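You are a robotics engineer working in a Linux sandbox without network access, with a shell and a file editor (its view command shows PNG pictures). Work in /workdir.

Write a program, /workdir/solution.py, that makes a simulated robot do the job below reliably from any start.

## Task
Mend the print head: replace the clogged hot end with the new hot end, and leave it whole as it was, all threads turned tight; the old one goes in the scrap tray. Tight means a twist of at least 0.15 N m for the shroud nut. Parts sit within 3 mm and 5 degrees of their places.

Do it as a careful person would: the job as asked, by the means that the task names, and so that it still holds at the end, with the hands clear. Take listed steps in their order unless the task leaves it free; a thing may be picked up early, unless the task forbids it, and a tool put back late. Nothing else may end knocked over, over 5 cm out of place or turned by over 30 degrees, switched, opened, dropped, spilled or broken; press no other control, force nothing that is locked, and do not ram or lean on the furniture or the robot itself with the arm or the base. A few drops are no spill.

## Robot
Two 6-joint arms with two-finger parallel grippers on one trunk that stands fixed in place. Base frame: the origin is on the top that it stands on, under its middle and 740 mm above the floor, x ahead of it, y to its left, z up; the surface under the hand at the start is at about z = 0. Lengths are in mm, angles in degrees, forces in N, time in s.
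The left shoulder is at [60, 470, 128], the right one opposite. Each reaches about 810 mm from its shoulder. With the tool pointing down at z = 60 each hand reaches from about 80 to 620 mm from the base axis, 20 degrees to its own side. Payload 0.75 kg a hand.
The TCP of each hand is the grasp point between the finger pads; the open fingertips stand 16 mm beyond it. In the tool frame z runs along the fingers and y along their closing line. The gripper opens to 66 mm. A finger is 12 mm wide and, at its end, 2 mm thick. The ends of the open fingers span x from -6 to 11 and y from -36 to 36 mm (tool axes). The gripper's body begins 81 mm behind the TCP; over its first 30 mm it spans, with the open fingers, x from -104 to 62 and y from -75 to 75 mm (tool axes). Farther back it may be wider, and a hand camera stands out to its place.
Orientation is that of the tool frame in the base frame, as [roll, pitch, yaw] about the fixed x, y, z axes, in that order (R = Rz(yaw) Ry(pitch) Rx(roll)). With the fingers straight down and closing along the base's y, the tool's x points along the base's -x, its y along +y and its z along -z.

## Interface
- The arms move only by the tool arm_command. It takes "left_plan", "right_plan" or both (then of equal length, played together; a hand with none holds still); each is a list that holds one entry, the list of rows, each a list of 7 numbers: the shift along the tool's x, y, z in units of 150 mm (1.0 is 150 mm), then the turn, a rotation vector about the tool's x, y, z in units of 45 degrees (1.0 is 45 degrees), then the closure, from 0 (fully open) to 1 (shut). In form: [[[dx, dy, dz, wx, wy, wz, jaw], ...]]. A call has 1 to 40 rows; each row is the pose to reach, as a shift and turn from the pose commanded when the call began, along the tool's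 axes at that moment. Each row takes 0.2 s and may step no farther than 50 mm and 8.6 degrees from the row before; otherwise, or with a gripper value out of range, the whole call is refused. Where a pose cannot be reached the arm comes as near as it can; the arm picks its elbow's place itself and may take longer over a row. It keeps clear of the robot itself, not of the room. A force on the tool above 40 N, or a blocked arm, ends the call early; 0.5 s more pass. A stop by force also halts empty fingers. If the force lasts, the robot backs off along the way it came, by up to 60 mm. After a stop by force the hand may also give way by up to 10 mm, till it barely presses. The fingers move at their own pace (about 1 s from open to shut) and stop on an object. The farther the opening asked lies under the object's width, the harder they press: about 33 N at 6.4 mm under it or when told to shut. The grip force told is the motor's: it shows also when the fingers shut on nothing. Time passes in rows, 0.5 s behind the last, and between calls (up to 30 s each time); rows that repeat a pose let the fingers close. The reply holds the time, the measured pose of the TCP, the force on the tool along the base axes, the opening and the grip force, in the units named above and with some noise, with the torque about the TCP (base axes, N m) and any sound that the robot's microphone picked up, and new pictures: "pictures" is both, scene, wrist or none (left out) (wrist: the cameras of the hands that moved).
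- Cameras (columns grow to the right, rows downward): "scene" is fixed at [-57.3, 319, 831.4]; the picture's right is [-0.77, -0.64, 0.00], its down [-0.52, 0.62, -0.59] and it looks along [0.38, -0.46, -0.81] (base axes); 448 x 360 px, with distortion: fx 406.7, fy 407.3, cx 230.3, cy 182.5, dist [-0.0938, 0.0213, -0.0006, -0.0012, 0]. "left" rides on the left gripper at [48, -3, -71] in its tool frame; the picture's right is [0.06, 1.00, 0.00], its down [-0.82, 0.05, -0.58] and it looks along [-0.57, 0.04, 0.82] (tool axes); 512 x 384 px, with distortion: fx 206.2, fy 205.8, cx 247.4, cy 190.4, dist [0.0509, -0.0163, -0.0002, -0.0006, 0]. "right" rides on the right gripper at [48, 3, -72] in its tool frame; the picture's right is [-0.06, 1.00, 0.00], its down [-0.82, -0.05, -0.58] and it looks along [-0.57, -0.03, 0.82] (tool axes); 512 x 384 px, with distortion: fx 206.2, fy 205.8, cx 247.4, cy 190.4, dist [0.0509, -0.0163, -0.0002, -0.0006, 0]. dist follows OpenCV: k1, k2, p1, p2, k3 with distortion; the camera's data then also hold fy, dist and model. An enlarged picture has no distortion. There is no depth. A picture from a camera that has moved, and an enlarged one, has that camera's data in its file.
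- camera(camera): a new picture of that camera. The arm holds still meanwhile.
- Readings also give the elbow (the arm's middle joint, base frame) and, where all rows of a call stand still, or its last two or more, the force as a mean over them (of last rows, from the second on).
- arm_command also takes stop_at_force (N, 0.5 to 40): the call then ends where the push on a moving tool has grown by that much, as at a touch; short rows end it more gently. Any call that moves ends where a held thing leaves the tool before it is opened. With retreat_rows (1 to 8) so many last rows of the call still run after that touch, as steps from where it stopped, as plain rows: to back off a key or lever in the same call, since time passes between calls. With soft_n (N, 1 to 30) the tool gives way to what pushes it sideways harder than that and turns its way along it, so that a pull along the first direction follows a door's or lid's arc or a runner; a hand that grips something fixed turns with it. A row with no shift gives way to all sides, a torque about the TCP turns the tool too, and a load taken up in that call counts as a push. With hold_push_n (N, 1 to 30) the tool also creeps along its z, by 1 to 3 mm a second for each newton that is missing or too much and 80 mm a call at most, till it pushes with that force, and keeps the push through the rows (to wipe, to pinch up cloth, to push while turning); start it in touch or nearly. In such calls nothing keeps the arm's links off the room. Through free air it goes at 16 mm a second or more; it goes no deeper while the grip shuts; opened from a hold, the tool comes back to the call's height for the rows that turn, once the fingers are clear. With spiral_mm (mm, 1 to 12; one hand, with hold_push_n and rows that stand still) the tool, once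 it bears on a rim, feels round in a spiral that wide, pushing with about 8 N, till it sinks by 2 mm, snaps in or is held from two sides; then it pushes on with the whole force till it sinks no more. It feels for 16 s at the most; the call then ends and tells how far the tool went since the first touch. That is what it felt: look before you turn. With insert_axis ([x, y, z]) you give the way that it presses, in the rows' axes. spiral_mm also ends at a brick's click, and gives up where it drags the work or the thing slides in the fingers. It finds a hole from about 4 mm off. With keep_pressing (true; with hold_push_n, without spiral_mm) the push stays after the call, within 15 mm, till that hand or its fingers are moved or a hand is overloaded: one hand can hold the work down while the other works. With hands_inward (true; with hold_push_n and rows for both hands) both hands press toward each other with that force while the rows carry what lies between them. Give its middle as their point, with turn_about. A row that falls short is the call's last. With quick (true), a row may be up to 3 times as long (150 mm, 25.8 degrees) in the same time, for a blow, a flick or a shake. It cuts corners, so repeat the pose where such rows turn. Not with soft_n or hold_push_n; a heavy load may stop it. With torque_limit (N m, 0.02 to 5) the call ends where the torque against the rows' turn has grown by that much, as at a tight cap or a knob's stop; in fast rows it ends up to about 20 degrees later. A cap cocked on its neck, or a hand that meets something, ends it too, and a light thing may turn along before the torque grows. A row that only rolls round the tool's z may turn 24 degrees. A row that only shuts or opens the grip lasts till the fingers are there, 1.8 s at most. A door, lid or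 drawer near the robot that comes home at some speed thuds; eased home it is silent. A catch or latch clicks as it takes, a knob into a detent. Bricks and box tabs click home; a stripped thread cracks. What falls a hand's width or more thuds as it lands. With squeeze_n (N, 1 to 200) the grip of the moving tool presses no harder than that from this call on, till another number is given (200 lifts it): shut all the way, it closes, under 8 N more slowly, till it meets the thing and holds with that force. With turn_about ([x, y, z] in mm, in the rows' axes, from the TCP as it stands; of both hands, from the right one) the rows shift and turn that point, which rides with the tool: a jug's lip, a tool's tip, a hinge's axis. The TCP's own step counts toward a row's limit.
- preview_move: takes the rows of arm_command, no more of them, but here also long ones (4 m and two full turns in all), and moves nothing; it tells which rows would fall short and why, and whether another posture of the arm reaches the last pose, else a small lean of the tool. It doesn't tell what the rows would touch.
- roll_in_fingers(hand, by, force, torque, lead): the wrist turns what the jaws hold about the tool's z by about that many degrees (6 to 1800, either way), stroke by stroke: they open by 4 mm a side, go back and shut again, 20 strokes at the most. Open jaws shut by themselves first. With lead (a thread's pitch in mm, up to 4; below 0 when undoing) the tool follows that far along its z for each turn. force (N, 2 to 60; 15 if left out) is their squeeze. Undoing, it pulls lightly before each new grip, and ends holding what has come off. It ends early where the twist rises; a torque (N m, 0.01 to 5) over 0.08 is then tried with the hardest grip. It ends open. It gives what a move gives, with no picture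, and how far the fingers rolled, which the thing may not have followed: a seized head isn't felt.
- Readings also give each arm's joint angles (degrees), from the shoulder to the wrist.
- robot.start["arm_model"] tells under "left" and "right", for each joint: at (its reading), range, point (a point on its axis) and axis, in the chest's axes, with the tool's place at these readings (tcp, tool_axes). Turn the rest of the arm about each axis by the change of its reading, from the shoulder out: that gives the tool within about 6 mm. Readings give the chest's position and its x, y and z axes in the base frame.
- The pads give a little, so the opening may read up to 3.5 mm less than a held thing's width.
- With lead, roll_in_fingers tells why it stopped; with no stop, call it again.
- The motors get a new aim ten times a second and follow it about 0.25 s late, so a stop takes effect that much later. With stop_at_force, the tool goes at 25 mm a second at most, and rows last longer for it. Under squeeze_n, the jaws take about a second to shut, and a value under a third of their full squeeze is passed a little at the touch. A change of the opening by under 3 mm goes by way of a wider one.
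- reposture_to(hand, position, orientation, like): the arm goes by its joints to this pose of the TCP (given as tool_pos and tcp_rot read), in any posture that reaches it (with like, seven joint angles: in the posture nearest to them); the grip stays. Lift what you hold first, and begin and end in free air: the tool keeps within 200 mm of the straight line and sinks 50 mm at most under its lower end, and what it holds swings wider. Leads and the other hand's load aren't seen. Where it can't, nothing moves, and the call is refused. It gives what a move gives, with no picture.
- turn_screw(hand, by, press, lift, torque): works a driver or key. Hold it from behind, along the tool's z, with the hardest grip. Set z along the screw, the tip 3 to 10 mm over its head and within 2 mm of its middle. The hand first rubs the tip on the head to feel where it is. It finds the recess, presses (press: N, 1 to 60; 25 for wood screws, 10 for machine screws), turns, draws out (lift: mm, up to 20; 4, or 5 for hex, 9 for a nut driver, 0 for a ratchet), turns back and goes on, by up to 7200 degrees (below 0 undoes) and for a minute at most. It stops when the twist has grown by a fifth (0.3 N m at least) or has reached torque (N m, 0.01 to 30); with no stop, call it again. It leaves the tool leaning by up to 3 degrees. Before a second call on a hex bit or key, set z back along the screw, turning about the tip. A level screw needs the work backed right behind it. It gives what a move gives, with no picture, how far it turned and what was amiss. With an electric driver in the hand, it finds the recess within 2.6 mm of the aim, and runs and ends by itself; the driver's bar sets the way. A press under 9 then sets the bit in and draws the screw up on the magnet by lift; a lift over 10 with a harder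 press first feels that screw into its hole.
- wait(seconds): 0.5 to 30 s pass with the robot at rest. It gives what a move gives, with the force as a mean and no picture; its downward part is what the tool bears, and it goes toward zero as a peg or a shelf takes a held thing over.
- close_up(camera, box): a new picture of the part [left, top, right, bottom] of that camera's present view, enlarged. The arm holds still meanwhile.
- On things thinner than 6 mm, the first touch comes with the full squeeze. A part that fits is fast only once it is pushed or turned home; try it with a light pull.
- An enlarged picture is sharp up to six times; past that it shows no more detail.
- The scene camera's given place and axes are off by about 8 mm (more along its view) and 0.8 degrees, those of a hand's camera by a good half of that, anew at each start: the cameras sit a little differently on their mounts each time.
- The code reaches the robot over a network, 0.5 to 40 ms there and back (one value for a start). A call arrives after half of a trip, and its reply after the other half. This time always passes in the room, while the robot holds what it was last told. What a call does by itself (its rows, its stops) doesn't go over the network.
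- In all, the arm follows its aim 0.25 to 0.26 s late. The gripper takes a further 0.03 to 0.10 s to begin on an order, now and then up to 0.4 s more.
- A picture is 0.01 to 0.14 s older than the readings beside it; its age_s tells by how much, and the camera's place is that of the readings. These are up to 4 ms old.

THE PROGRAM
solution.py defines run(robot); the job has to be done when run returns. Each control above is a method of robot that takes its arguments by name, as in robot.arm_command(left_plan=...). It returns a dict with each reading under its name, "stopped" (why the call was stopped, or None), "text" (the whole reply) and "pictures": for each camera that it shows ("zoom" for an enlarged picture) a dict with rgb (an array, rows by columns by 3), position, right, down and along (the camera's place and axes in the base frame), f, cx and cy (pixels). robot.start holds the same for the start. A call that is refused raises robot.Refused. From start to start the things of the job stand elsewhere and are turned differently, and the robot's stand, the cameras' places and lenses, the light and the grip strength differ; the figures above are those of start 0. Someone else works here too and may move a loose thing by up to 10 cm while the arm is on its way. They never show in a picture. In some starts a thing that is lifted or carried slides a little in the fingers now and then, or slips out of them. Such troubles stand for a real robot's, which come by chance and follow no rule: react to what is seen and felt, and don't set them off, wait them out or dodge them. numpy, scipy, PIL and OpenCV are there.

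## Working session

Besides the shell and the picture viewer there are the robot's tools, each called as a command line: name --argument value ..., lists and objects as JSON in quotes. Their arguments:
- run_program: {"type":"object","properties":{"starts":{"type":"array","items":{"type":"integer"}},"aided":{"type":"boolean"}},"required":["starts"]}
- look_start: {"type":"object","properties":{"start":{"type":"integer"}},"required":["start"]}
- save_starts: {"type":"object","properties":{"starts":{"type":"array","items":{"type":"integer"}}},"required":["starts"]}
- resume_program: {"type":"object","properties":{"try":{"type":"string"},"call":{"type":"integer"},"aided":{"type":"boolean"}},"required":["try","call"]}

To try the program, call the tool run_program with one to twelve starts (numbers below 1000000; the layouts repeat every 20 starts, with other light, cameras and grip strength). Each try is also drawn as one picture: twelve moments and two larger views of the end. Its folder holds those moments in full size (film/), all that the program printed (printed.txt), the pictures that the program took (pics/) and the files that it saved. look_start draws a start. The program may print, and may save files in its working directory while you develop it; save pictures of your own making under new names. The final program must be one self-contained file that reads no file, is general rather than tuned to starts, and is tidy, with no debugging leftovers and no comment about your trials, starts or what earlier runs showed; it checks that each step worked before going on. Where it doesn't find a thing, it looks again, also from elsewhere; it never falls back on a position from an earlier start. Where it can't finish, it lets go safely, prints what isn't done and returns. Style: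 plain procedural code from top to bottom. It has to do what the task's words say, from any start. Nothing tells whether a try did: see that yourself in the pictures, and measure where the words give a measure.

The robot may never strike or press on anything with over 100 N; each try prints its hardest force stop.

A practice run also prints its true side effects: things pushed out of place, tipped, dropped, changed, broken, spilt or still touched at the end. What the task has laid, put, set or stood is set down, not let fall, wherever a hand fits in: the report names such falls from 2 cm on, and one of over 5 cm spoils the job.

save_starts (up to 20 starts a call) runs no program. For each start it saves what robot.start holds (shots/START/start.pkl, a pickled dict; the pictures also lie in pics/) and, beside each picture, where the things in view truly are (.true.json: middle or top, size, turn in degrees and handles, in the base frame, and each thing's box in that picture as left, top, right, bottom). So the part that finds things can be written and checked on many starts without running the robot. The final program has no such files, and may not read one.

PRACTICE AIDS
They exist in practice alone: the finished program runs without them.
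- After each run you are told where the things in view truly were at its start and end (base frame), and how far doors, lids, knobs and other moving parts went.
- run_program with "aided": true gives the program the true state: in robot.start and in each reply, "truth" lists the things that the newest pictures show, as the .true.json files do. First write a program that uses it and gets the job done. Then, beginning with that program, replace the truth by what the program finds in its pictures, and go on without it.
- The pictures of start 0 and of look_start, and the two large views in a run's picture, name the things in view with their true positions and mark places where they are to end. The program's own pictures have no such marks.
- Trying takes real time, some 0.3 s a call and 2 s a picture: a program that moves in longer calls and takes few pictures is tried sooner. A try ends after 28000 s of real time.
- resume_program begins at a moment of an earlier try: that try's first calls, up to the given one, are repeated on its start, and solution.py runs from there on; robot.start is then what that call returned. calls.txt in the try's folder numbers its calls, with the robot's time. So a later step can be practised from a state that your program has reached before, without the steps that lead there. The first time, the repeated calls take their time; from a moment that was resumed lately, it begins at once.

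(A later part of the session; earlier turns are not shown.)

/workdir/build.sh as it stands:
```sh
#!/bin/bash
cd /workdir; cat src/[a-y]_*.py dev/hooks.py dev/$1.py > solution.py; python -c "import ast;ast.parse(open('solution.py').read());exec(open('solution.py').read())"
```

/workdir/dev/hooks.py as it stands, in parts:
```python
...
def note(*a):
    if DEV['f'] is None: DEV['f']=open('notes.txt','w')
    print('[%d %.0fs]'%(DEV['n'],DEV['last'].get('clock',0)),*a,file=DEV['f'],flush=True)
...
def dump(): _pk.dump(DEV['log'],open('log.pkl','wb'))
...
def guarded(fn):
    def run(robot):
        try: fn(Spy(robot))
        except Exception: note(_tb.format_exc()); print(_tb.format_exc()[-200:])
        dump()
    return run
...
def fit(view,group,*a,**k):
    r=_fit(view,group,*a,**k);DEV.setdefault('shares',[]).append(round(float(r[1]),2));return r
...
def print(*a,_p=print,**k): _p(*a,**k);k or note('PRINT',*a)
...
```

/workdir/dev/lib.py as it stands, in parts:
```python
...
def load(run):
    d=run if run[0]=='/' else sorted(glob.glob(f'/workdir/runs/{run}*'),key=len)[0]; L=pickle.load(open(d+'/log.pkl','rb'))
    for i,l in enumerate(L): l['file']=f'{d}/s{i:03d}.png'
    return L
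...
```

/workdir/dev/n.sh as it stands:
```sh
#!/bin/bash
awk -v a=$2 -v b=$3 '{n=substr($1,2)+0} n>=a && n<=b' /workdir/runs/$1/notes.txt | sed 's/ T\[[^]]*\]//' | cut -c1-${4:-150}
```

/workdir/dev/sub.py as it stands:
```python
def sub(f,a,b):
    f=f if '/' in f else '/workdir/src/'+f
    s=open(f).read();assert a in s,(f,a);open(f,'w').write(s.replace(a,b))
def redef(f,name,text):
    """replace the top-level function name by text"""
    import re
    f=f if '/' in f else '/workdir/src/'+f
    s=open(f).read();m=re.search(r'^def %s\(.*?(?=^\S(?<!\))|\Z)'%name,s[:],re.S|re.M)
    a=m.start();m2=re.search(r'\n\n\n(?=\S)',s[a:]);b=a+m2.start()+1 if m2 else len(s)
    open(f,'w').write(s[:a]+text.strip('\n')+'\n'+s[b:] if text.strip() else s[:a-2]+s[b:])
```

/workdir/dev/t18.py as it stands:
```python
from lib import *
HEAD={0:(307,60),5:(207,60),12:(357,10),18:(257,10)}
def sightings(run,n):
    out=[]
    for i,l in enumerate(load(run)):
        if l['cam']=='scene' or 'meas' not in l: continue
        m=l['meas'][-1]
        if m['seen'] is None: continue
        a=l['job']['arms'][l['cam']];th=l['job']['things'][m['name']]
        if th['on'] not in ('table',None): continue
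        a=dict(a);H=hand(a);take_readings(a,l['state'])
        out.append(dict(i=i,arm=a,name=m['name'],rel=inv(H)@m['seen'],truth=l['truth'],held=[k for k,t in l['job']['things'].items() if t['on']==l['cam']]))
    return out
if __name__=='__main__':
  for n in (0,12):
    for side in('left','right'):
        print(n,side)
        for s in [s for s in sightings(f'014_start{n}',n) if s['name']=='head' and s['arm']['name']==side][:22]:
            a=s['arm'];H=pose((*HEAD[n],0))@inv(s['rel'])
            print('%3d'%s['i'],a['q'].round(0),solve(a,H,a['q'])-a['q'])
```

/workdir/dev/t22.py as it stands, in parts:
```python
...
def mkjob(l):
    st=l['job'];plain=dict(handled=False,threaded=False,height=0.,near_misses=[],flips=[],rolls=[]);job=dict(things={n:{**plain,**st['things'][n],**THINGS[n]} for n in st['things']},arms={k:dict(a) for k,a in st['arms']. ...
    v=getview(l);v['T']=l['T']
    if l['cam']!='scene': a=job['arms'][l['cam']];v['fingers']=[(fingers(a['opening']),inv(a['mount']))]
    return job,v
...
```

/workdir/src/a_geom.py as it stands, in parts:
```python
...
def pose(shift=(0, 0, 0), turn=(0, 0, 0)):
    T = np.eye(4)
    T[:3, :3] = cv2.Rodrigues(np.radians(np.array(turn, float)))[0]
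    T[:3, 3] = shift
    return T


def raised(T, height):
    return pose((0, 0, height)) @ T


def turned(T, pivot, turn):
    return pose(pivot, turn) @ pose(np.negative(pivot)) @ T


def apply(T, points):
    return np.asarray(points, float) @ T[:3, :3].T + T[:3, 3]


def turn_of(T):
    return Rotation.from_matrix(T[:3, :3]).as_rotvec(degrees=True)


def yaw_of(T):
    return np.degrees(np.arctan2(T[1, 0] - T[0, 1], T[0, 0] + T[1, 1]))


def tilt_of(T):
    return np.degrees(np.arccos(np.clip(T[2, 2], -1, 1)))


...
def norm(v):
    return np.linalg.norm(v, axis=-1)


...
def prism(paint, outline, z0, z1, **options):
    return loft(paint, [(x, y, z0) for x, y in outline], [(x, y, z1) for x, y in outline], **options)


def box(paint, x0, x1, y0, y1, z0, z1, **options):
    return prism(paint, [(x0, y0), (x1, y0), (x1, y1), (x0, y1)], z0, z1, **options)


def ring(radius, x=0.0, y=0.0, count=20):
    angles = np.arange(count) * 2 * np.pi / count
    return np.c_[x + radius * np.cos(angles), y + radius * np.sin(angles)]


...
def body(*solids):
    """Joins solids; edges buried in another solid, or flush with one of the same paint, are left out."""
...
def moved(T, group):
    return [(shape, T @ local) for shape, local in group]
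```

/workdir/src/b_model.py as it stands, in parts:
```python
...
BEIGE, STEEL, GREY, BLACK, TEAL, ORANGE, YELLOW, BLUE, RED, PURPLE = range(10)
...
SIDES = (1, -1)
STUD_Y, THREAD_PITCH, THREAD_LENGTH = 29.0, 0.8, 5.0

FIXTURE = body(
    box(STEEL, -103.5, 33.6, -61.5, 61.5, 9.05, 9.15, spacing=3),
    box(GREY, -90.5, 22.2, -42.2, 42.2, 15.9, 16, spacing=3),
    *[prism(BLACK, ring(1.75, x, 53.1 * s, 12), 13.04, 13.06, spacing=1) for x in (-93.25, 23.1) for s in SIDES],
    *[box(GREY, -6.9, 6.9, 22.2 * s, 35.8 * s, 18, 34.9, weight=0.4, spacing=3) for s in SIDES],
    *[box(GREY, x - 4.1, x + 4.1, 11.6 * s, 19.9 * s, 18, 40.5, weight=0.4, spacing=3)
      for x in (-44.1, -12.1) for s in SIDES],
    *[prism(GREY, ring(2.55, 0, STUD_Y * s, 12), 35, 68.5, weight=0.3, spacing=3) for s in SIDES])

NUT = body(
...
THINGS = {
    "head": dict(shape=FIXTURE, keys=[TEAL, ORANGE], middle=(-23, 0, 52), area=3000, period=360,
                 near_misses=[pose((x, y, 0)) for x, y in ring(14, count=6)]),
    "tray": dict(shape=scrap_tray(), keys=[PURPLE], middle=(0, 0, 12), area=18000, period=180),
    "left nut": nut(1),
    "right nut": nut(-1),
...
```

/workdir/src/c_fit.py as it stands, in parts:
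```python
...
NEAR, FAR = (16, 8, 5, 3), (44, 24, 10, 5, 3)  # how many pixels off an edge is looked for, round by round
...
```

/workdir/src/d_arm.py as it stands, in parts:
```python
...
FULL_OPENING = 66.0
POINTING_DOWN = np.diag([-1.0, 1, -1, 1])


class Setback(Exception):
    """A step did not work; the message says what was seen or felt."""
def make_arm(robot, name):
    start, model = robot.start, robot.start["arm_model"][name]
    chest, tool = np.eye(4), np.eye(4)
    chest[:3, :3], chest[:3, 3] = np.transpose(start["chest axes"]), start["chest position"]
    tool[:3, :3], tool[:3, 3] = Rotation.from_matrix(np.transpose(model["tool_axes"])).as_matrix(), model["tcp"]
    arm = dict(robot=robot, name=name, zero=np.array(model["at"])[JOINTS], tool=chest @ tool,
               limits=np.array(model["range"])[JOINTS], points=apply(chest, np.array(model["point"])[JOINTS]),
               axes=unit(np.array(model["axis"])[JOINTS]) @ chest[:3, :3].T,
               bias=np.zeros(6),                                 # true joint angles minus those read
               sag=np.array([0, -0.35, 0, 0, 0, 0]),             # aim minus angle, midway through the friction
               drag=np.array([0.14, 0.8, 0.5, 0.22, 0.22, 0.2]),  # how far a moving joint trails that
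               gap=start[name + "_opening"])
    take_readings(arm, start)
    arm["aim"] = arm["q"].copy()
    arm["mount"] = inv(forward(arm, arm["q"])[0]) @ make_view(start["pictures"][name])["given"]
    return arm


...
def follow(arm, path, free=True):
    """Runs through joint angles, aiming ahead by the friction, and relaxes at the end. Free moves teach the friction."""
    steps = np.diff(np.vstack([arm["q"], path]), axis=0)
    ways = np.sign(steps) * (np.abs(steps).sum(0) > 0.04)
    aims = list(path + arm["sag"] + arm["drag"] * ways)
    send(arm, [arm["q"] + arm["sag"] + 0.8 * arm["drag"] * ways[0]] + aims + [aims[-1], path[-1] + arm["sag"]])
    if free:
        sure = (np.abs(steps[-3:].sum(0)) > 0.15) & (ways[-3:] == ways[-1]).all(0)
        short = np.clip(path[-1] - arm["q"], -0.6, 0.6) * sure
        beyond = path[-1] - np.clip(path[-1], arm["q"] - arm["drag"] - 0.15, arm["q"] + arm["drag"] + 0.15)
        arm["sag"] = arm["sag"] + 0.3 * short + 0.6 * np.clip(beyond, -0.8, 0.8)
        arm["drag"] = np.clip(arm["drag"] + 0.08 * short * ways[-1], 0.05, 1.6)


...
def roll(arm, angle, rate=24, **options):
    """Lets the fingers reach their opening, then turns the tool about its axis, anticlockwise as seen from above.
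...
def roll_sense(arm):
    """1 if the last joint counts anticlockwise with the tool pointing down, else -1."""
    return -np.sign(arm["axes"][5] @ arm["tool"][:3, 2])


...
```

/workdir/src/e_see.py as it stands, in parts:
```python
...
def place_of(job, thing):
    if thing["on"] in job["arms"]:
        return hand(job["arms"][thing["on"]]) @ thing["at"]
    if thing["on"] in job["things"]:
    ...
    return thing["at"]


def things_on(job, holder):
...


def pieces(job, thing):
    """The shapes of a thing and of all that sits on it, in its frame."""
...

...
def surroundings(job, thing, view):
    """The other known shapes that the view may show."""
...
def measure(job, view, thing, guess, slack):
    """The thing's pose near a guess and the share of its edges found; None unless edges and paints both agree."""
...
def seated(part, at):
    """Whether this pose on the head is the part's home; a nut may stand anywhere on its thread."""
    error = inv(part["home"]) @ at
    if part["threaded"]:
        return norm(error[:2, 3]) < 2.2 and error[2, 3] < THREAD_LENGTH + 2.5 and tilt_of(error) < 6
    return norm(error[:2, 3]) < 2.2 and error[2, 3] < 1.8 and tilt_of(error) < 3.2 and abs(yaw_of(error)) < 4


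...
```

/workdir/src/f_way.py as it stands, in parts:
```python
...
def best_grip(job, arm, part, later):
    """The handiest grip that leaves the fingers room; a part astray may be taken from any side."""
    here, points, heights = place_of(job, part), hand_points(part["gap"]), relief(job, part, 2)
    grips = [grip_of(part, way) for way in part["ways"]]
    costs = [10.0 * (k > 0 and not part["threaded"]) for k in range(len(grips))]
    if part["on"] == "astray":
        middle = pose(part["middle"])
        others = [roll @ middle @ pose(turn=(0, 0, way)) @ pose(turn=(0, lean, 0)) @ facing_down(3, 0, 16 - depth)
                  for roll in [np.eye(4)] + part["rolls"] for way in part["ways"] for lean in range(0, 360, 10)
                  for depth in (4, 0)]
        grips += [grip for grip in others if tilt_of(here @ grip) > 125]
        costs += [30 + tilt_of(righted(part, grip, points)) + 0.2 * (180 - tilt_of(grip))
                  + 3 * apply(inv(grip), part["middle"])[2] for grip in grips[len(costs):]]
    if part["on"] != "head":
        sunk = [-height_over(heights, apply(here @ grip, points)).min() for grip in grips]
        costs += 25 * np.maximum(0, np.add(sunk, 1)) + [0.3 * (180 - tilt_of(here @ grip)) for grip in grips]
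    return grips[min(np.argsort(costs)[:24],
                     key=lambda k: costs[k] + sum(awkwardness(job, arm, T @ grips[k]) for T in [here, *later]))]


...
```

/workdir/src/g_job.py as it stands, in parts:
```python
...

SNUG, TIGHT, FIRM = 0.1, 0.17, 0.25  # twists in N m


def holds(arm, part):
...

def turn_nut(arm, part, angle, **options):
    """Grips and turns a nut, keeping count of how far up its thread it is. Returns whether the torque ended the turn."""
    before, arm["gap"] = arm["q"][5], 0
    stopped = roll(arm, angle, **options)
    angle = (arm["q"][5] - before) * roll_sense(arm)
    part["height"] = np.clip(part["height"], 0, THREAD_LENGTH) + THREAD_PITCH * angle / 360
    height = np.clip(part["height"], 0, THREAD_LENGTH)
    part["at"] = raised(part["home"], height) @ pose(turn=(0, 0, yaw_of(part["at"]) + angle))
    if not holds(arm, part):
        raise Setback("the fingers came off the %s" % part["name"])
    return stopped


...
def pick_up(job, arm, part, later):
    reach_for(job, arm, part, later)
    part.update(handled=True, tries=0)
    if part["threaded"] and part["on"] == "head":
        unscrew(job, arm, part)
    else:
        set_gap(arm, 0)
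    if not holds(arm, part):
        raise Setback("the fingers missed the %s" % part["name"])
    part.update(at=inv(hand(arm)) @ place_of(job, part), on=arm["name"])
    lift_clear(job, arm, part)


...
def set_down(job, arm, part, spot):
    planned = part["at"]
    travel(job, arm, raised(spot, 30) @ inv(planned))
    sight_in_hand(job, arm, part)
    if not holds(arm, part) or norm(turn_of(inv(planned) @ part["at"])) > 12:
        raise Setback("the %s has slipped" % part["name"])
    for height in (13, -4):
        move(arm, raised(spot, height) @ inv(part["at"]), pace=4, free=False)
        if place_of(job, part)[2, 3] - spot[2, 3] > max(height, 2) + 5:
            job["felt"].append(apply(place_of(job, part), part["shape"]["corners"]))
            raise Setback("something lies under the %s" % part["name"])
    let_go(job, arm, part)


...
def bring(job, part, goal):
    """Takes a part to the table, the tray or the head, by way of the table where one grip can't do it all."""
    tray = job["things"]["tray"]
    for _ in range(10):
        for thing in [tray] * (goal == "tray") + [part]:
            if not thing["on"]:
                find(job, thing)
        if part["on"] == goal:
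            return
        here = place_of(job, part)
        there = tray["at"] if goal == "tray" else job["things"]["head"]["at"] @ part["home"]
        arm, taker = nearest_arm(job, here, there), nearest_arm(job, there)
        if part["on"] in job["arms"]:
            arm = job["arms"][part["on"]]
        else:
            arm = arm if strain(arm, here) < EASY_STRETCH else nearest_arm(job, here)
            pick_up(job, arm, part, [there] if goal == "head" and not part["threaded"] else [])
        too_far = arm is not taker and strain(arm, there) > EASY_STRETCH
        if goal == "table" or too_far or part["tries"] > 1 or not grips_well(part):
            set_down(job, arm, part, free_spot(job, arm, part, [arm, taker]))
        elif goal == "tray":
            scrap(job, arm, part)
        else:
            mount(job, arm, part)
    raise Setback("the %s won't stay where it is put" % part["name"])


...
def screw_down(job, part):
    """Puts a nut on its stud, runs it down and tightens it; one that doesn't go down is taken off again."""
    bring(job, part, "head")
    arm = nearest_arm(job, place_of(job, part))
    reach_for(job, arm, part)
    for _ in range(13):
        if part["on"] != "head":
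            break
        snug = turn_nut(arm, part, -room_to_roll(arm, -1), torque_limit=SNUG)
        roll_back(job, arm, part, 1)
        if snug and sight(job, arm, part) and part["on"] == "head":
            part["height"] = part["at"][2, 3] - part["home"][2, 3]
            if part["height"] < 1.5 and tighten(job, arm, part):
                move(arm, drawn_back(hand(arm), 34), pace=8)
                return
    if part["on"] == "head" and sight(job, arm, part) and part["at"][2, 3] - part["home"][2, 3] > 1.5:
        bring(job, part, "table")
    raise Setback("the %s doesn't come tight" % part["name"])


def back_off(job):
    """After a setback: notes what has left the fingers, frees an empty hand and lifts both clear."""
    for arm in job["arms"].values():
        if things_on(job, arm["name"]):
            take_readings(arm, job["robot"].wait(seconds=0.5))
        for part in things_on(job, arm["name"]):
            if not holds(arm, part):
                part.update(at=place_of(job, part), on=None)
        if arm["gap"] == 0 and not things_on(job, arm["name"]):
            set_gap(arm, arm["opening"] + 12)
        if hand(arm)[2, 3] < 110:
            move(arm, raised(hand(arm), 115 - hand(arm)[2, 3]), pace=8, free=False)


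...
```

```bash
cd /workdir/dev && cat > t43.py <<'E'
from t22 import *
from multiprocessing import Pool
def one(d):
    out=[];L=load(d);n=int(d.split('start')[1])
    for i,l in enumerate(L[:150]):
        if i+2>len(L) or 'meas' not in l or 'meas' not in L[i+1]: continue
        m,h=l['meas'][-1],L[i+1]['meas'][-1]
        if m['name']=='head' or h['name']!='head' or m['seen'] is None or h['seen'] is None or L[i+1]['call']!=l['call']+1: continue
        t=l['job']['things'][m['name']];held=t['on'] in('left','right')
        if 'nut' not in m['name'] and not held: continue
        home=THINGS[m['name']]['home'];mid=np.array(THINGS[m['name']]['middle'],float)
        tz=[x['centre'][2] for x in l['truth'] or [] if 'centre' in x and ('nut' in x['name']) and norm(np.array(x['centre'][:2])-m['seen'][:2,3])<20]
        tz=tz[0]-62 if tz and 'nut' in m['name'] else 0
        job,v=mkjob(L[i+1]);head=job['things']['head']
        for k,t in job['things'].items(): t['name']=k
        sur=surroundings(job,head,v);H=[];S=[]
        pc=pieces(job,head);mp=pose(head['middle'])
        low=lambda pc,w:[({**pc[0][0],'weights':pc[0][0]['weights']*w},pc[0][1])]+pc[1:]
        def go(pc): sh,s=fit(v,moved(h['guess'],pc),sur,h['guess']@mp,[3,3,3,1,1,2],NEAR);H.append(sh@h['guess']);S.append(s)
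        go(pc);go(low(pc,4))
        for t in things_on(job,'head'):
            if not t['threaded']: t['at']=t['at'].copy();t['at'][:3,3]=t['home'][:3,3]
        go(low(pieces(job,head),4))
        for t in things_on(job,'head'):
            if t['threaded']: t['at']=t['at'].copy();t['at'][:3,3]=t['home'][:3,3]
        go(low(pieces(job,head),4));go(pieces(job,head))
        out.append(('held' if held else 'nut',n,i,np.array([np.r_[apply(inv(T@home)@m['seen'],mid)-mid-(0,0,tz),tilt_of(inv(T@home)@m['seen']),s] for T,s in zip(H,S)])))
    return out
if __name__=='__main__':
    ds=[d for d in sorted(glob.glob('/workdir/runs/019_*')+glob.glob('/workdir/runs/020_*')) if os.path.exists(d+'/log.pkl')]
    R=sum(Pool(2).map(one,ds),[]);pickle.dump(R,open('/tmp/R3.pkl','wb'))
    for k in('nut','held'):
        r=np.array([x[3] for x in R if x[0]==k]);print(k,len(r))
        if k=='held': r[:,:,:4]-=r[:,:1,:4]
        for j,nm in enumerate(('stored','stored x4','covers nom x4','all nom x4','all nom')):
            print('  %-14s'%nm,'mean',r[:,j].mean(0),'sd',r[:,j,:3].std(0),'max xy %.2f'%norm(r[:,j,:2]).max(),'z',r[:,j,2].min().round(2),r[:,j,2].max().round(2),'share',np.percentile(r[:,j,4],[0,5]))
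E
OMP_NUM_THREADS=1 python t43.py 2>&1 | tail -40
```

```text
nut 291
  stored         mean [ 0.08 -0.13  0.62  0.31  0.89] sd [0.27 0.41 0.49] max xy 2.21 z -0.36 2.3 share [0.75 0.78]
  stored x4      mean [ 0.07 -0.09  0.61  0.26  0.9 ] sd [0.27 0.37 0.41] max xy 2.27 z -0.28 1.75 share [0.78 0.82]
  covers nom x4  mean [-0.25  0.08  0.83  0.38  0.9 ] sd [0.26 0.32 0.39] max xy 1.68 z 0.08 1.92 share [0.78 0.82]
  all nom x4     mean [-0.23  0.07  0.79  0.36  0.9 ] sd [0.26 0.32 0.36] max xy 1.68 z 0.07 1.92 share [0.78 0.82]
  all nom        mean [-0.28  0.09  0.76  0.4   0.9 ] sd [0.25 0.36 0.36] max xy 1.77 z -0.05 1.97 share [0.76 0.82]
held 224
  stored         mean [0.   0.   0.   0.   0.88] sd [0. 0. 0.] max xy 0.00 z 0.0 0.0 share [0.75 0.82]
  stored x4      mean [-0.    0.04  0.01  0.    0.9 ] sd [0.07 0.17 0.11] max xy 1.06 z -0.84 0.55 share [0.81 0.85]
  covers nom x4  mean [-0.23  0.21  0.07  0.04  0.89] sd [0.37 0.33 0.27] max xy 1.58 z -0.86 1.16 share [0.81 0.84]
  all nom x4     mean [-0.23  0.2   0.07  0.04  0.89] sd [0.37 0.34 0.28] max xy 1.58 z -0.99 1.16 share [0.81 0.84]
  all nom        mean [-0.29  0.31  0.04  0.08  0.87] sd [0.44 0.42 0.28] max xy 1.72 z -1.0 1.24 share [0.76 0.81]
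```

```bash
cd /workdir && cat dev/sub.py && python - <<'E'
import sys;sys.path.insert(0,'dev')
from sub import *
E
dev/n.sh 020_start2 330 372 150 | grep -v "!!\|settle\|head(table)" | grep -v " move .*\] $"; echo; dev/n.sh 020_start7 152 166 150 | grep -v "!!\|settle\|head(table)" | grep -v " move .*\] $"
```

```text
def sub(f,a,b):
    f=f if '/' in f else '/workdir/src/'+f
    s=open(f).read();assert a in s,(f,a);open(f,'w').write(s.replace(a,b))
def redef(f,name,text):
    """replace the top-level function name by text"""
    import re
    f=f if '/' in f else '/workdir/src/'+f
    s=open(f).read();m=re.search(r'^def %s\(.*?(?=^\S(?<!\))|\Z)'%name,s[:],re.S|re.M)
    a=m.start();m2=re.search(r'\n\n\n(?=\S)',s[a:]);b=a+m2.start()+1 if m2 else len(s)
    open(f,'w').write(s[:a]+text.strip('\n')+'\n'+s[b:] if text.strip() else s[:a-2]+s[b:])
[331 622s] measure #97 shroud(table) 0.85 o0.95 -> [0.5 0.3 0.3] [-0.1 -0.9 -0.1]
[336 630s] move l [202.8 192.5  34.8] [   0.7   -0.7 -179.6] err [ 0.1 -0.7  2. ] F[1.3, -1.0, 0.3] op 51.2 ff 32.7
[336 630s] pick_up === left shroud on left [ 3.1 -0.9 21.1] [-179.9    0.2   -0.3]
[338 634s] measure #98 shroud(left) 0.95 o0.96 -> [ 0.1 -1.  -4.8] [-0.2 -7.2  0. ]
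[338 634s] PRINT Setback: the shroud has slipped.
[340 637s] move l [278.9  61.9 112.7] [   0.6    0.5 -179.4] err [ 0.6 -1.4 -2.3] F[2.5, -5.2, 0.4] op 51.2 ff 32.6
[342 642s] measure #99 shroud(left) 0.94 o0.94 -> [-0.  0. -0.] [-0.  -0.1 -0. ]
[343 644s] move l [204.  195.3  38.3] [ -11.     0.2 -179. ] err [ 0.1  0.3 -0.9] F[0.4, 0.9, -2.6] op 51.2 ff 32.4
[344 646s] move l [204.  193.6  25.8] [ -10.7   -0.8 -178.7] err [ 0.1 -1.4  3.6] F[-2.0, 1.1, 8.3] op 51.2 ff 32.4
[347 649s] measure #100 shroud(astray) 0.96 o0.96 -> [-0.  -0.1  0.3] [ 0.4 -0.7  0.1]
[347 649s] set_down === left shroud on table [205.2 193.4  -0.1] [-0.  -0.   1.2]
[349 652s] measure #101 shroud(table) 0.01 0.01 0.01 0.09 -> NONE
[351 652s] measure #103 shroud(None) o0.91 0.88 o0.95 -> [ 0.   0.2 -0.4] [-0.2 -0.8  2.8]
[351 652s] measure #103 shroud(None) 0.39 0.39 0.46 0.46 -> NONE
[351 652s] measure #103 shroud(None) 0.29 0.22 0.2 0.22 -> NONE
[351 652s] PRINT Setback: the shroud has been moved.
[352 656s] move l [200.9 191.6 116.7] [   0.4   -0.4 -179. ] err [-1.   0.3  1.7] F[-0.4, -0.3, 0.5] op 65.9 ff 0.0
[354 658s] measure #104 shroud(table) 0.89 o0.96 -> [-0.  -0.4 -0.5] [-0.2 -0.9 -0. ]
[356 660s] measure #105 shroud(table) 0.86 o0.95 -> [0.1 0.3 0.3] [-0.1 -0.9 -0. ]
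[360 667s] move l [128.8 200.5  33. ] [   1.    -0.  -176.9] err [0.3 0.6 1.5] F[-0.7, 2.8, -0.1] op 51.2 ff 32.7
[360 667s] pick_up === left shroud on left [ 3.4 -0.3 20.2] [179.7  -0.4   0.6]
[362 672s] measure #106 shroud(left) 0.97 o0.95 -> [ 0.6 -0.4  0.1] [-0.1 -1.   0. ]
[365 674s] measure #108 shroud(left) 0.96 o0.94 -> [ 0. -0. -0.] [-0.1 -0.   0. ]
[371 683s] wiggle z 74.6 err [-0.4  1.  -1.6] F[0.2, 0.5, -0.7] op 51.2 ff 32.8
[372 686s] wiggle z 67.2 err [-0.5  0.9 -2.4] F[-1.2, 1.6, -2.1] op 51.2 ff 32.4

[154 329s] move l [321.4  60.2  79.3] [  -0.2    0.3 -179.6] err [ 0.4 -0.2 -0.2] F[-1.0, 2.1, -2.7] op 38.9 ff 33.3
[154 329s] pick_up === left fan on left [ 3.1 -0.2 19.3] [179.8   0.1  -0.1]
[156 334s] measure #45 fan(left) 0.28 0.37 -> NONE
[157 334s] measure #46 fan(left) 0.24 0.28 -> NONE
[157 334s] measure #46 fan(left) 0.23 0.42 -> NONE
[157 334s] measure #46 fan(left) 0.16 0.33 -> NONE
[157 334s] measure #46 fan(left) 0.18 0.69 o0.77 -> [ 11.6  -1.  -22.2] [ 3.6 -0.3  2.6]
[157 334s] measure #46 fan(left) 0.16 0.76 o0.91 -> [  9.1  -1.2 -30. ] [ -0.  -20.9   1.3]
[157 334s] measure #46 fan(left) 0.3 0.27 -> NONE
[157 334s] measure #46 fan(left) 0.28 0.43 -> NONE
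[157 334s] measure #46 fan(left) 0.27 0.4 -> NONE
[157 334s] measure #46 fan(left) 0.15 0.38 -> NONE
[157 334s] measure #46 fan(left) 0.09 0.35 -> NONE
[157 334s] measure #46 fan(left) 0.08 0.47 -> NONE
[157 334s] measure #46 fan(left) 0.11 0.21 -> NONE
[157 334s] measure #46 fan(left) 0.12 0.13 -> NONE
[157 334s] PRINT Setback: the fan has slipped.
[160 340s] move l [158.  150.6 117.7] [   1.1   -0.8 -179.8] err [0.6 1.4 2.7] F[-0.8, 1.9, -1.0] op 12.0 ff 0.0
[164 348s] measure #48 fan(None) o0.39 0.19 0.31 -> NONE
[164 348s] measure #48 fan(None) 0.19 0.18 -> NONE
[164 348s] measure #48 fan(None) o0.51 0.23 0.2 -> NONE
[164 348s] measure #48 fan(None) 0.26 0.35 -> NONE
[164 348s] measure #48 fan(None) 0.19 0.25 -> NONE
[164 348s] measure #48 fan(None) 0.26 0.29 -> NONE
[164 348s] measure #48 fan(None) 0.11 0.23 -> NONE
[164 348s] measure #48 fan(None) 0.16 0.26 -> NONE
[164 348s] measure #48 fan(None) 0.16 0.21 -> NONE
[164 348s] measure #48 fan(None) 0.2 0.2 -> NONE
[164 348s] measure #48 fan(None) 0.21 0.24 -> NONE
[164 348s] measure #48 fan(None) 0.22 0.31 -> NONE
[165 348s] measure #49 fan(None) o0.98 1.0 o0.99 -> [ 0.1 -0.1 -1.3] [-0.2 -0.9 -0. ]
[165 348s] find fan table [156.5 146.8  -1.3] [0.  0.  1.6]
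[165 348s] STEP True
[165 348s] CHECKPOINT bring clamp table
```

```bash
cd /workdir && python - <<'E'
import sys;sys.path.insert(0,'dev')
from sub import *
sub('b_model.py','''FIXTURE = body(
    box(STEEL, -103.5, 33.6, -61.5, 61.5, 9.05, 9.15, spacing=3),
    box(GREY, -90.5, 22.2, -42.2, 42.2, 15.9, 16, spacing=3),
    *[prism(BLACK, ring(1.75, x, 53.1 * s, 12), 13.04, 13.06, spacing=1) for x in (-93.25, 23.1) for s in SIDES],
    *[box(GREY, -6.9, 6.9, 22.2 * s, 35.8 * s, 18, 34.9, weight=0.4, spacing=3) for s in SIDES],
    *[box(GREY, x - 4.1, x + 4.1, 11.6 * s, 19.9 * s, 18, 40.5, weight=0.4, spacing=3)
      for x in (-44.1, -12.1) for s in SIDES],
    *[prism(GREY, ring(2.55, 0, STUD_Y * s, 12), 35, 68.5, weight=0.3, spacing=3) for s in SIDES])
''','''# The parts have some play on the fixture, so its own edges weigh more than theirs.
FIXTURE = body(
    box(STEEL, -103.5, 33.6, -61.5, 61.5, 9.05, 9.15, weight=4, spacing=3),
    box(GREY, -90.5, 22.2, -42.2, 42.2, 15.9, 16, weight=4, spacing=3),
    *[prism(BLACK, ring(1.75, x, 53.1 * s, 12), 13.04, 13.06, weight=4, spacing=1)
      for x in (-93.25, 23.1) for s in SIDES],
    *[box(GREY, -6.9, 6.9, 22.2 * s, 35.8 * s, 18, 34.9, weight=1.6, spacing=3) for s in SIDES],
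    *[box(GREY, x - 4.1, x + 4.1, 11.6 * s, 19.9 * s, 18, 40.5, weight=1.6, spacing=3)
      for x in (-44.1, -12.1) for s in SIDES],
    *[prism(GREY, ring(2.55, 0, STUD_Y * s, 12), 35, 68.5, weight=1.2, spacing=3) for s in SIDES])
''')
sub('e_see.py','''norm(error[:2, 3]) < 2.2 and error[2, 3] < THREAD_LENGTH + 2.5 and tilt_of(error) < 6
    return norm(error[:2, 3]) < 2.2 and''','''norm(error[:2, 3]) < 3.5 and error[2, 3] < THREAD_LENGTH + 3.5 and tilt_of(error) < 6
    return norm(error[:2, 3]) < 2.6 and''')
sub('g_job.py','''SNUG, TIGHT, FIRM = 0.1, 0.17, 0.25  # twists in N m
''','''SNUG, TIGHT, FIRM = 0.1, 0.17, 0.25  # twists in N m
RUN_DOWN = 3.0  # a nut that jams higher on its thread than this is cocked
''')
redef('g_job.py','turn_nut','''
def turn_nut(arm, part, angle, **options):
    """Grips and turns a nut, counting how far up its thread it is. Returns whether the torque ended the turn."""
    before, arm["gap"] = arm["q"][5], 0
    stopped = roll(arm, angle, **options)
    angle, height = (arm["q"][5] - before) * roll_sense(arm), np.clip(part["height"], 0, THREAD_LENGTH)
    part["height"] = height + THREAD_PITCH * angle / 360
    part["at"] = raised(turned(part["at"], part["at"][:3, 3], (0, 0, angle)), np.clip(part["height"], 0, THREAD_LENGTH) - height)
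    if not holds(arm, part):
        raise Setback("the fingers came off the %s" % part["name"])
    return stopped
''')
sub('g_job.py','''    part["at"] = raised(turned(part["at"], part["at"][:3, 3], (0, 0, angle)), np.clip(part["height"], 0, THREAD_LENGTH) - height)
''','''    level = part["home"][2, 3] + np.clip(part["height"], 0, THREAD_LENGTH)
    part["at"] = pose((*part["at"][:2, 3], level), (0, 0, yaw_of(part["at"]) + angle))
''')
sub('g_job.py','part["height"] < 1.5 and','part["height"] < RUN_DOWN and')
sub('g_job.py','part["home"][2, 3] > 1.5:','part["home"][2, 3] > RUN_DOWN:')
sub('g_job.py','norm(turn_of(inv(planned) @ part["at"])) > 12','tilt_of(inv(planned) @ part["at"]) > 12')
sub('d_arm.py','''POINTING_DOWN = np.diag([-1.0, 1, -1, 1])
''','''POINTING_DOWN = np.diag([-1.0, 1, -1, 1])
USUAL_DRAG = np.array([0.15, 0.8, 0.5, 0.22, 0.22, 0.2])
''')
sub('d_arm.py','''               bias=np.zeros(6),                                 # true joint angles minus those read
               sag=np.array([0, -0.35, 0, 0, 0, 0]),             # aim minus angle, midway through the friction
               drag=np.array([0.14, 0.8, 0.5, 0.22, 0.22, 0.2]),  # how far a moving joint trails that
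''','''               bias=np.zeros(6),                      # true joint angles minus those read
               sag=np.array([0, -0.35, 0, 0, 0, 0]),  # aim minus angle, midway through the friction
               drag=USUAL_DRAG,                       # how far a moving joint trails that
''')
sub('d_arm.py','ways[-1], 0.05, 1.6)','ways[-1], 0.5 * USUAL_DRAG, 1.5 * USUAL_DRAG)')
sub('g_job.py','''    part.update(handled=True, tries=0)''','''    part.update(handled=True, dropped=False, tries=0)''')
sub('g_job.py','''part.update(at=place_of(job, part), on=None)''','''part.update(at=place_of(job, part), on=None, dropped=True)''')
sub('g_job.py','''        if part["on"] == goal:
''','''        if part["on"] == goal and not (goal == "tray" and part["dropped"]):
''')
sub('f_way.py','''    if part["on"] == "astray":
        middle''','''    if part["on"] in ("astray", "tray"):
        middle''')
E
ls dev/*.py | tr '\n' ' '; sed -n 1,200p dev/mock.py
```

```text
dev/ba0.py dev/base.py dev/hooks.py dev/lib.py dev/mock.py dev/model.py dev/model2.py dev/mont.py dev/mv.py dev/ov.py dev/sub.py dev/t1.py dev/t10.py dev/t11.py dev/t12.py dev/t13.py dev/t14.py dev/t15.py dev/t16.py dev/t17.py dev/t18.py dev/t19.py dev/t2.py dev/t20.py dev/t21.py dev/t22.py dev/t23.py dev/t24.py dev/t25.py dev/t26.py dev/t3.py dev/t4.py dev/t40.py dev/t41.py dev/t42.py dev/t43.py dev/t5.py dev/t6.py dev/t7.py dev/t8.py dev/t9.py dev/x1.py dev/x10.py dev/x2.py dev/x3.py dev/x4.py dev/x5.py dev/x6.py dev/x7.py dev/x8.py dev/x9.py """Kinematic stand-in for the robot, to catch logic errors offline: python dev/mock.py START [events]"""
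import os,sys
os.environ['OMP_NUM_THREADS']='1';os.environ['OPENBLAS_NUM_THREADS']='1'
os.chdir('/workdir')
from lib import *
from t14 import truth
LOBE=body(prism(ORANGE,ring(10.49+.47*np.cos(np.arange(48)*np.pi/3),count=48)[[-2,-1,0,1,2,22,23,24,25,26]],4.2,13.67),prism(ORANGE,ring(10.05,count=24),4.2,13.67))
class Mock:
    class Refused(Exception): pass
    def __init__(s,n,events=None):
        s.start=pickle.load(open(f'shots/{n}/start.pkl','rb'));s.start.pop('truth',None);t=truth(n);t.update(truth((n+20)%40));s.rng=np.random.default_rng(n)
        s.H=pose((*t['neck clamp']['centre'][:2],0));s.clock=0;s.events=events;s.n=0
        s.T={k:s.H@v['home'] for k,v in THINGS.items() if 'home' in v};s.T['head']=s.H
        e=t['new hot end'];s.T['new hot end']=pose(e['centre'],(0,0,e['yaw']+90))@pose((4,0,-11))
        e=t['scrap tray'];s.T['tray']=pose((*e['centre'][:2],0),(0,0,e['yaw']))
        s.arm={k:make_arm(s,k) for k in('left','right')};s.th={'left nut':0.,'right nut':0.}
        for a in s.arm.values(): a.update(bias=s.rng.normal(0,1,6)*[.4,.4,.4,1,1,1],held=None,tq=0.)
    def read(s,stopped=None):
        r=dict(stopped=stopped,text='',clock=s.clock,pictures={})
        for k,a in s.arm.items():
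            T=forward(a,a['q'])[0];q=np.zeros(7);q[JOINTS]=a['q']
            r.update({k+'_tool_pos':T[:3,3].tolist(),k+'_tcp_rot':Rotation.from_matrix(T[:3,:3]).as_euler('xyz',degrees=True).tolist(),k+'_joint angles':q.tolist(),k+'_opening':a['opening'],k+'_torque':[0,0,a['tq']],k+'_wrist_force':[0,0,0],k+'_finger_force':0})
        return r
    def wait(s,seconds): s.clock+=seconds;return s.read()
    def drop(s,a):
        n=a['held'];a['held']=None;T=s.T[n];h=s.H@THINGS[n]['home'];e=inv(h)@T
        if norm(e[:2,3])<3: s.T[n]=h@pose((0,0,min(5,s.th.get(n,0))),(0,0,yaw_of(e) if n in s.th else 0));return
        k=np.abs(T[2,:3]).argmax();up=T[:3,k]*np.sign(T[2,k]);c=apply(T,THINGS[n]['shape']['corners']).mean(0)
        T=pose(c,unit(np.cross(up,(0,0,1)))*np.degrees(np.arccos(min(1,up[2]))))@pose(-c)@T
        z=4*(np.abs((inv(s.T['tray'])@T)[:2,3])<(50,70)).all()-apply(T,THINGS[n]['shape']['corners'])[:,2].min()
        if z<-10 or z>8: print('MOCK fall',n,z)
        s.T[n]=raised(T,z)
    def arm_command(s,torque_limit=None,squeeze_n=None,**k):
        (name,rows),=[(a[:-5],b[0]) for a,b in k.items() if a.endswith('_plan')];a=s.arm[name];B=forward(a,a['aim'])[0];prev=np.eye(4);s.n+=1;stopped=None
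        assert 1<=len(rows)<=40
        for r in rows:
            X=pose(np.array(r[:3])*150,np.array(r[3:6])*45);d=inv(prev)@X;prev=X;w=turn_of(d)
            if norm(d[:3,3])>50 or (norm(w)>8.6 and not(norm(w[:2])<.01 and norm(w)<=24.01)): raise s.Refused('row too long %s %s'%(d[:3,3],w))
        for r in rows:
            X=B@pose(np.array(r[:3])*150,np.array(r[3:6])*45);a['aim']=solve(a,X,a['aim']);s.clock+=.2;before=hand(a)
            if abs(a['aim'][5])>175.5: print('MOCK q6 limit',a['aim'])
            c=a['aim']-a['sag'];a['q']=np.clip(a['q'],c-a['drag'],c+a['drag']);gap=66*(1-r[6])
            if a['held'] and gap>a['opening']: s.drop(a)
            if not a['held']:
                for n,t in THINGS.items():
                    if 'width' not in t: continue
                    c=apply(inv(before)@s.T[n],t['shape']['samples'][:,0]);c=c[(c[:,2]<16)&(np.abs(c[:,0]-3)<(9 if n=="shroud" else 21))]
                    if len(c) and abs(c[:,1].min()+c[:,1].max())<8 and c[:,0].min()<6 and c[:,0].max()>0:
                        w=np.ptp(c[:,1]);w=t['width'] if n=='shroud' or abs(w-t['width'])<3 else w
                        if gap<w<a['opening']: a.update(held=n,G=inv(before)@s.T[n],opening=w-.8);break
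                if not a['held']: a['opening']=gap;a['tq']=0.
            if a['held']:
                n=a['held'];T=hand(a)@a['G'];h=s.H@THINGS[n]['home'];e=inv(h)@T
                if n in s.th and norm(e[:2,3])<4 and (e[2,3]<6 or s.th[n]<4.8):
                    s.th[n]=min(5,s.th[n]+.8*yaw_of(hand(a)@inv(before))/360)
                    if s.th[n]<4.8 or e[2,3]<5:
                        T=raised(T,max(0,s.th[n])-e[2,3]);a['q']=solve(a,T@inv(a['G']),a['q']+a['bias'])-a['bias']
                    a['tq']=max(0,.3-s.th[n])*.55+(s.th[n]<0)*.2
                    if s.th[n]<0: T=T@pose(turn=(0,0,-s.th[n]*450));s.th[n]=0;a['G']=inv(hand(a))@T
                    if torque_limit and a['tq']>torque_limit: stopped='torque'
                elif n not in s.th and norm(e[:2,3])<4 and e[2,3]<0:
                    T=raised(T,-e[2,3]);a['q']=solve(a,T@inv(a['G']),a['q']+a['bias'])-a['bias']
                s.T[n]=T
            if s.events: stopped=s.events(s,a) or stopped
            if stopped: break
        s.clock+=.5
        return s.read(stopped)
    def close_up(s,camera,box):
        p=dict(s.start['pictures'][camera]);h,w=p['rgb'].shape[:2];z=w/(box[2]-box[0])
        p.update(f=p['f']*z,cx=(p['cx']-box[0])*z,cy=(p['cy']-box[1])*z);p.pop('dist');v=make_view(p)
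        sc=[(THINGS[n]['shape'],T) for n,T in s.T.items()]+[(LOBE,s.T[n]@pose(turn=(0,0,45*k))) for n in s.th for k in range(4)]
        if camera in s.arm: a=s.arm[camera];v['T']=hand(a)@a['mount'];sc.append((fingers(a['opening']),hand(a)))
        eye=v['T'][:3,3];rays=rays_of(v,np.stack(np.meshgrid(np.arange(w),np.arange(h)),-1));D=np.full((h,w),np.inf);C=np.tile(PAINTS[0],(h,w,1))
        for sh,T in sc:
            o=apply(inv(T),eye)
            for so in sh['solids']:
                px=project(v,apply(T,so['corners']));x0,y0=np.clip(px.min(0),0,(w,h)).astype(int);x1,y1=np.clip(px.max(0)+2,0,(w,h)).astype(int)
                if x1<=x0 or y1<=y0: continue
                sl=rays[y0:y1,x0:x1]@(T[:3,:3]@so['normals'].T)+1e-12;re=(so['offsets']-so['normals']@o)/sl;en=np.where(sl<0,re,0);f=en.argmax(-1);en=en.max(-1)
                hit=(en<np.where(sl>0,re,np.inf).min(-1))&(en<D[y0:y1,x0:x1]);D[y0:y1,x0:x1][hit]=en[hit]
                C[y0:y1,x0:x1][hit]=PAINTS[so['paint']]+np.outer((so['normals']@T[:3,:3].T@(.1,.15,.4))[f[hit]]-.3,(0,0,1))
        g=C[...,2]-(C[...,0]+C[...,1])/3
        p['rgb']=np.clip(cv2.GaussianBlur(np.exp(np.stack([g+C[...,0],g,g+C[...,1]],-1))-15,(0,0),.7),0,255).astype(np.uint8)
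        r=s.read();r['pictures']={'zoom':p};return r
if __name__=='__main__':
    n=int(sys.argv[1]);ev=None
    if len(sys.argv)>2: import events;ev=eval('events.'+sys.argv[2])
    m=Mock(n,ev);src=open('solution.py').read();d=f'/tmp/mock{n}';os.system(f'rm -rf {d};mkdir {d}');os.chdir(d);ns={};exec(compile(src,'/workdir/solution.py','exec'),ns);ns['run'](m)
    print('mock',n,'t %.0f calls %d'%(m.clock,m.n),{k:round(float(norm((inv(m.H@v['home'])@m.T[k])[:3,3])),1) for k,v in THINGS.items() if 'home' in v},'in tray',(inv(m.T['tray'])@m.T['clogged hot end'])[:3,3],m.th)
```

```bash
cd /workdir/dev && cat > t44.py <<'E'
from t22 import *
for d in sorted(glob.glob('/workdir/runs/019_*')+glob.glob('/workdir/runs/020_*')):
    if not os.path.isdir(d): continue
    L=load(d);o=[]
    for i,l in enumerate(L[:16]):
        ms=[m for m in l.get('meas',[]) if m['name']=='head']
        if not ms: continue
        job,v=mkjob(l)
        for k,t in job['things'].items(): t['name']=k
        for m in ms:
            T,s=measure(job,v,job['things']['head'],m['guess'],m['slack'])
            o.append('%s%.2f/%s'%(l['cam'][0],s,'-' if m['seen'] is None else 'X' if T is None else '%.1f'%norm((T-m['seen'])[:3,3])))
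    print(d[-11:],*[x for x in o if not x.endswith('0.00/-')])
E
OMP_NUM_THREADS=1 python t44.py
cat > x11.py <<'E'
# deliberate drops: the fingers open at a random moment of a carry
_rng=np.random.default_rng();_mv=move;_go=go_over;DROP=dict(on=False,n=0)
def go_over(job,arm,target):
    held=things_on(job,arm['name'])
    DROP['on']=bool(held) and DROP['n']<6 and _rng.random()<0.3 and held[0]['name']
    try: _go(job,arm,target)
    finally: DROP['on']=False
_cmd=command
def command(arm,rows,aim,**o):
    if DROP['on']:
        rows=np.array(rows);k=_rng.integers(0,max(1,len(rows)-4));rows[k:k+3,6]=max(0,1-(arm['opening']+6)/66)
        DROP['n']+=1;note('PRINT DROP',DROP['on'],k,len(rows));DROP['on']=False
    return _cmd(arm,rows,aim,**o)
_run=run
def run(robot):
    DROP['n']=0;_run(robot)
run=guarded(run)
E
cd ..; ./build.sh x11
```

```text
/019_start0 s0.88/0.1 l0.95/0.1 l0.88/0.1 l0.93/0.3 r0.87/0.0 r0.87/0.3
019_start11 s0.90/0.1 l0.97/0.1 l0.90/0.2 l0.94/0.1 r0.88/0.0 r0.85/0.6
019_start18 s0.90/0.1 l0.96/0.1 r0.88/0.1 r0.88/0.1 r0.90/0.2 l0.92/0.1 l0.93/0.1
/019_start5 s0.88/0.1 l0.96/0.1 l0.92/0.1 l0.93/0.2 r0.90/0.0 r0.90/0.2
/020_start1 s0.79/0.3 l0.94/0.1 l0.89/0.1 l0.93/0.2 r0.90/0.1 r0.90/0.2
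020_start10 s0.86/0.3 l0.96/0.1 l0.89/0.1 l0.93/0.2 r0.88/0.2 r0.92/0.1
020_start13 s0.87/0.3 l0.95/0.1 l0.90/0.1 l0.92/0.1 r0.90/0.2 r0.90/0.1
020_start14 s0.88/0.4 l0.94/0.1 l0.88/0.1 l0.89/0.2 r0.91/0.2 r0.89/0.1
020_start17 s0.91/0.4 l0.98/0.2 l0.92/0.2 l0.94/0.1 r0.85/0.0 r0.85/0.3
/020_start2 s0.87/0.1 l0.00/X l0.92/0.1 l0.94/0.2 r0.89/0.1 r0.91/0.2
/020_start3 s0.82/0.2 l0.95/0.0 l0.89/0.1 l0.91/0.4 r0.89/0.0 r0.89/0.2
/020_start4 s0.83/0.3 l0.94/0.1 l0.92/0.2 l0.94/0.1 r0.88/0.1 r0.87/0.2
/020_start6 s0.88/0.1 l0.94/0.1 l0.88/0.1 l0.93/0.2 r0.90/0.2 r0.88/0.1
/020_start7 s0.87/0.2 l0.96/0.0 l0.92/0.1 l0.94/0.2 r0.89/0.0 r0.90/0.2
/020_start8 s0.87/0.3 l0.96/0.1 l0.89/0.2 l0.94/0.1 r0.88/0.2 r0.92/0.2
/020_start9 s0.89/0.2 l0.93/0.1 l0.87/0.0 l0.92/0.1 r0.90/0.1 r0.90/0.1
```

```bash
cd /workdir/dev && ./n.sh 020_start2 0 16 200 | grep "measure\|find"; grep -h "#[3-7] head(None)" ../runs/020_start{1,3,4,6,7}/notes.txt | cut -c1-160
```

```text
[7 10s] measure #3 head(None) o0.88 0.86 o0.92 -> [  8.    6.2 -10.7] [-0.2 -0.5 -0. ]
[7 10s] measure #3 head(None) 0.32 0.29 0.22 0.29 0.3 0.29 0.27 0.23 -> NONE
[7 10s] measure #3 head(None) 0.27 0.28 0.21 0.22 0.22 0.22 0.27 0.27 -> NONE
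[10 26s] measure #5 head(None) o0.57 0.49 0.97 o0.98 -> [ 4.6 -2.6 -4.6] [ -2.8  -2.2 -10.3]
[10 26s] find head table [308.5  40.5  -4.6] [0.  0.  4.6]
[13 32s] measure #7 head(table) o0.89 0.9 -> [ 1.5  0.5 -2.4] [-2.9 -1.9 -0. ]
[13 32s] measure #7 head(table) 0.26 0.26 0.3 0.28 0.3 0.21 0.3 0.21 -> NONE
[13 32s] measure #7 head(table) 0.27 0.25 0.25 0.24 0.24 0.25 0.27 0.27 -> NONE
[7 10s] measure #3 head(None) o0.85 0.81 o0.96 -> [ 13.3  16.5 -15.9] [ 0.2  0.4 -0.3]
[7 10s] measure #3 head(None) 0.33 0.33 0.32 0.27 0.32 0.32 0.32 0.32 -> NONE
[7 10s] measure #3 head(None) 0.36 0.38 0.3 0.22 0.38 0.38 0.38 0.38 -> NONE
[10 26s] measure #5 head(None) o0.78 0.93 o0.92 -> [ 1.1 -0.1 -0.3] [ 1.3  0.2 -0.2]
[7 10s] measure #3 head(None) o0.91 0.84 o0.90 -> [ 5.3  6.7 -6.9] [ 0. -0. -1.]
[7 10s] measure #3 head(None) 0.31 0.31 0.32 0.31 0.31 0.31 0.31 0.31 -> NONE
[7 10s] measure #3 head(None) 0.37 0.37 0.36 0.38 0.38 0.37 0.38 0.36 -> NONE
[10 26s] measure #5 head(None) o0.63 0.94 o0.91 -> [-5.  -1.6  2.8] [-2.8  2.6  3.7]
[9 15s] measure #4 head(None) o0.92 0.83 o0.86 -> [ 0.1  0.4 -0.3] [0.4 0.4 0.4]
[9 15s] measure #4 head(None) 0.39 0.39 0.39 0.39 0.39 0.36 0.39 0.39 -> NONE
[9 15s] measure #4 head(None) 0.31 0.32 0.29 0.3 0.3 0.31 0.31 0.29 -> NONE
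[12 31s] measure #6 head(None) o0.49 0.44 0.94 o0.93 -> [8.3 0.4 0.1] [-1.7 -0.8 -2.8]
[7 10s] measure #3 head(None) o0.85 0.86 o0.90 -> [-2.1  2.4  3.8] [-0.9  0.3  0.2]
[7 10s] measure #3 head(None) 0.28 0.28 0.21 0.27 0.26 0.27 0.22 0.22 -> NONE
[7 10s] measure #3 head(None) 0.29 0.25 0.2 0.2 0.25 0.25 0.25 0.25 -> NONE
[10 26s] measure #5 head(None) o0.82 0.94 o0.94 -> [-0.1  1.2  3.7] [-4.4  3.7  3.2]
[7 10s] measure #3 head(None) o0.80 0.86 o0.86 -> [  7.7  -4.2 -12.3] [-0.1  0.5 -0.5]
[7 10s] measure #3 head(None) 0.3 0.3 0.22 0.3 0.3 0.22 0.22 0.22 -> NONE
[7 10s] measure #3 head(None) 0.29 0.29 0.29 0.29 0.25 0.25 0.24 0.29 -> NONE
[10 26s] measure #5 head(None) o0.87 0.95 o0.94 -> [ 1.   0.4 -2.2] [-1.6 -2.4  1.4]
```

```bash
cd /workdir/dev && cat > t45.py <<'E'
from t22 import *
from multiprocessing import Pool
def one(d):
    rng=np.random.default_rng(1);L=load(d);o=[]
    for i,l in enumerate(L[:14]):
        ms=[m for m in l.get('meas',[]) if m['name']=='head' and m['seen'] is not None]
        if not ms: continue
        job,v=mkjob(l)
        for k,t in job['things'].items(): t['name']=k
        h=job['things']['head'];nm=h['near_misses'][:6];mid=pose(h['middle'])
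        for g in [ms[0]['guess']]+[ms[0]['seen']@mid@pose(rng.normal(0,4,3),rng.normal(0,1,3)*(2.5,2.5,6))@inv(mid) for _ in range(2)]:
            r=[]
            for w in(.25,1):
                h['shape']={**FIXTURE,'weights':FIXTURE['weights']*w}
                for extra in([],[turned(np.eye(4),h['middle'],(0,0,9*s)) for s in SIDES]):
                    h['near_misses']=extra+nm
                    T,s=measure(job,v,h,g,ms[0]['slack']);r.append(0 if T is None else 1 if norm((T-ms[0]['seen'])[:3,3])<3 else -100)
            o.append(r)
    return o
if __name__=='__main__':
    R=np.array(sum(Pool(2).map(one,[d for d in sorted(glob.glob('/workdir/runs/020_*')) if os.path.isdir(d)]),[]));print(len(R),(R==1).sum(0),(R<0).sum(0),(R[::3]==1).sum(0))
E
OMP_NUM_THREADS=1 python t45.py
```

```text
195 [195 195 194 194] [0 0 0 0] [65 65 64 64]
```

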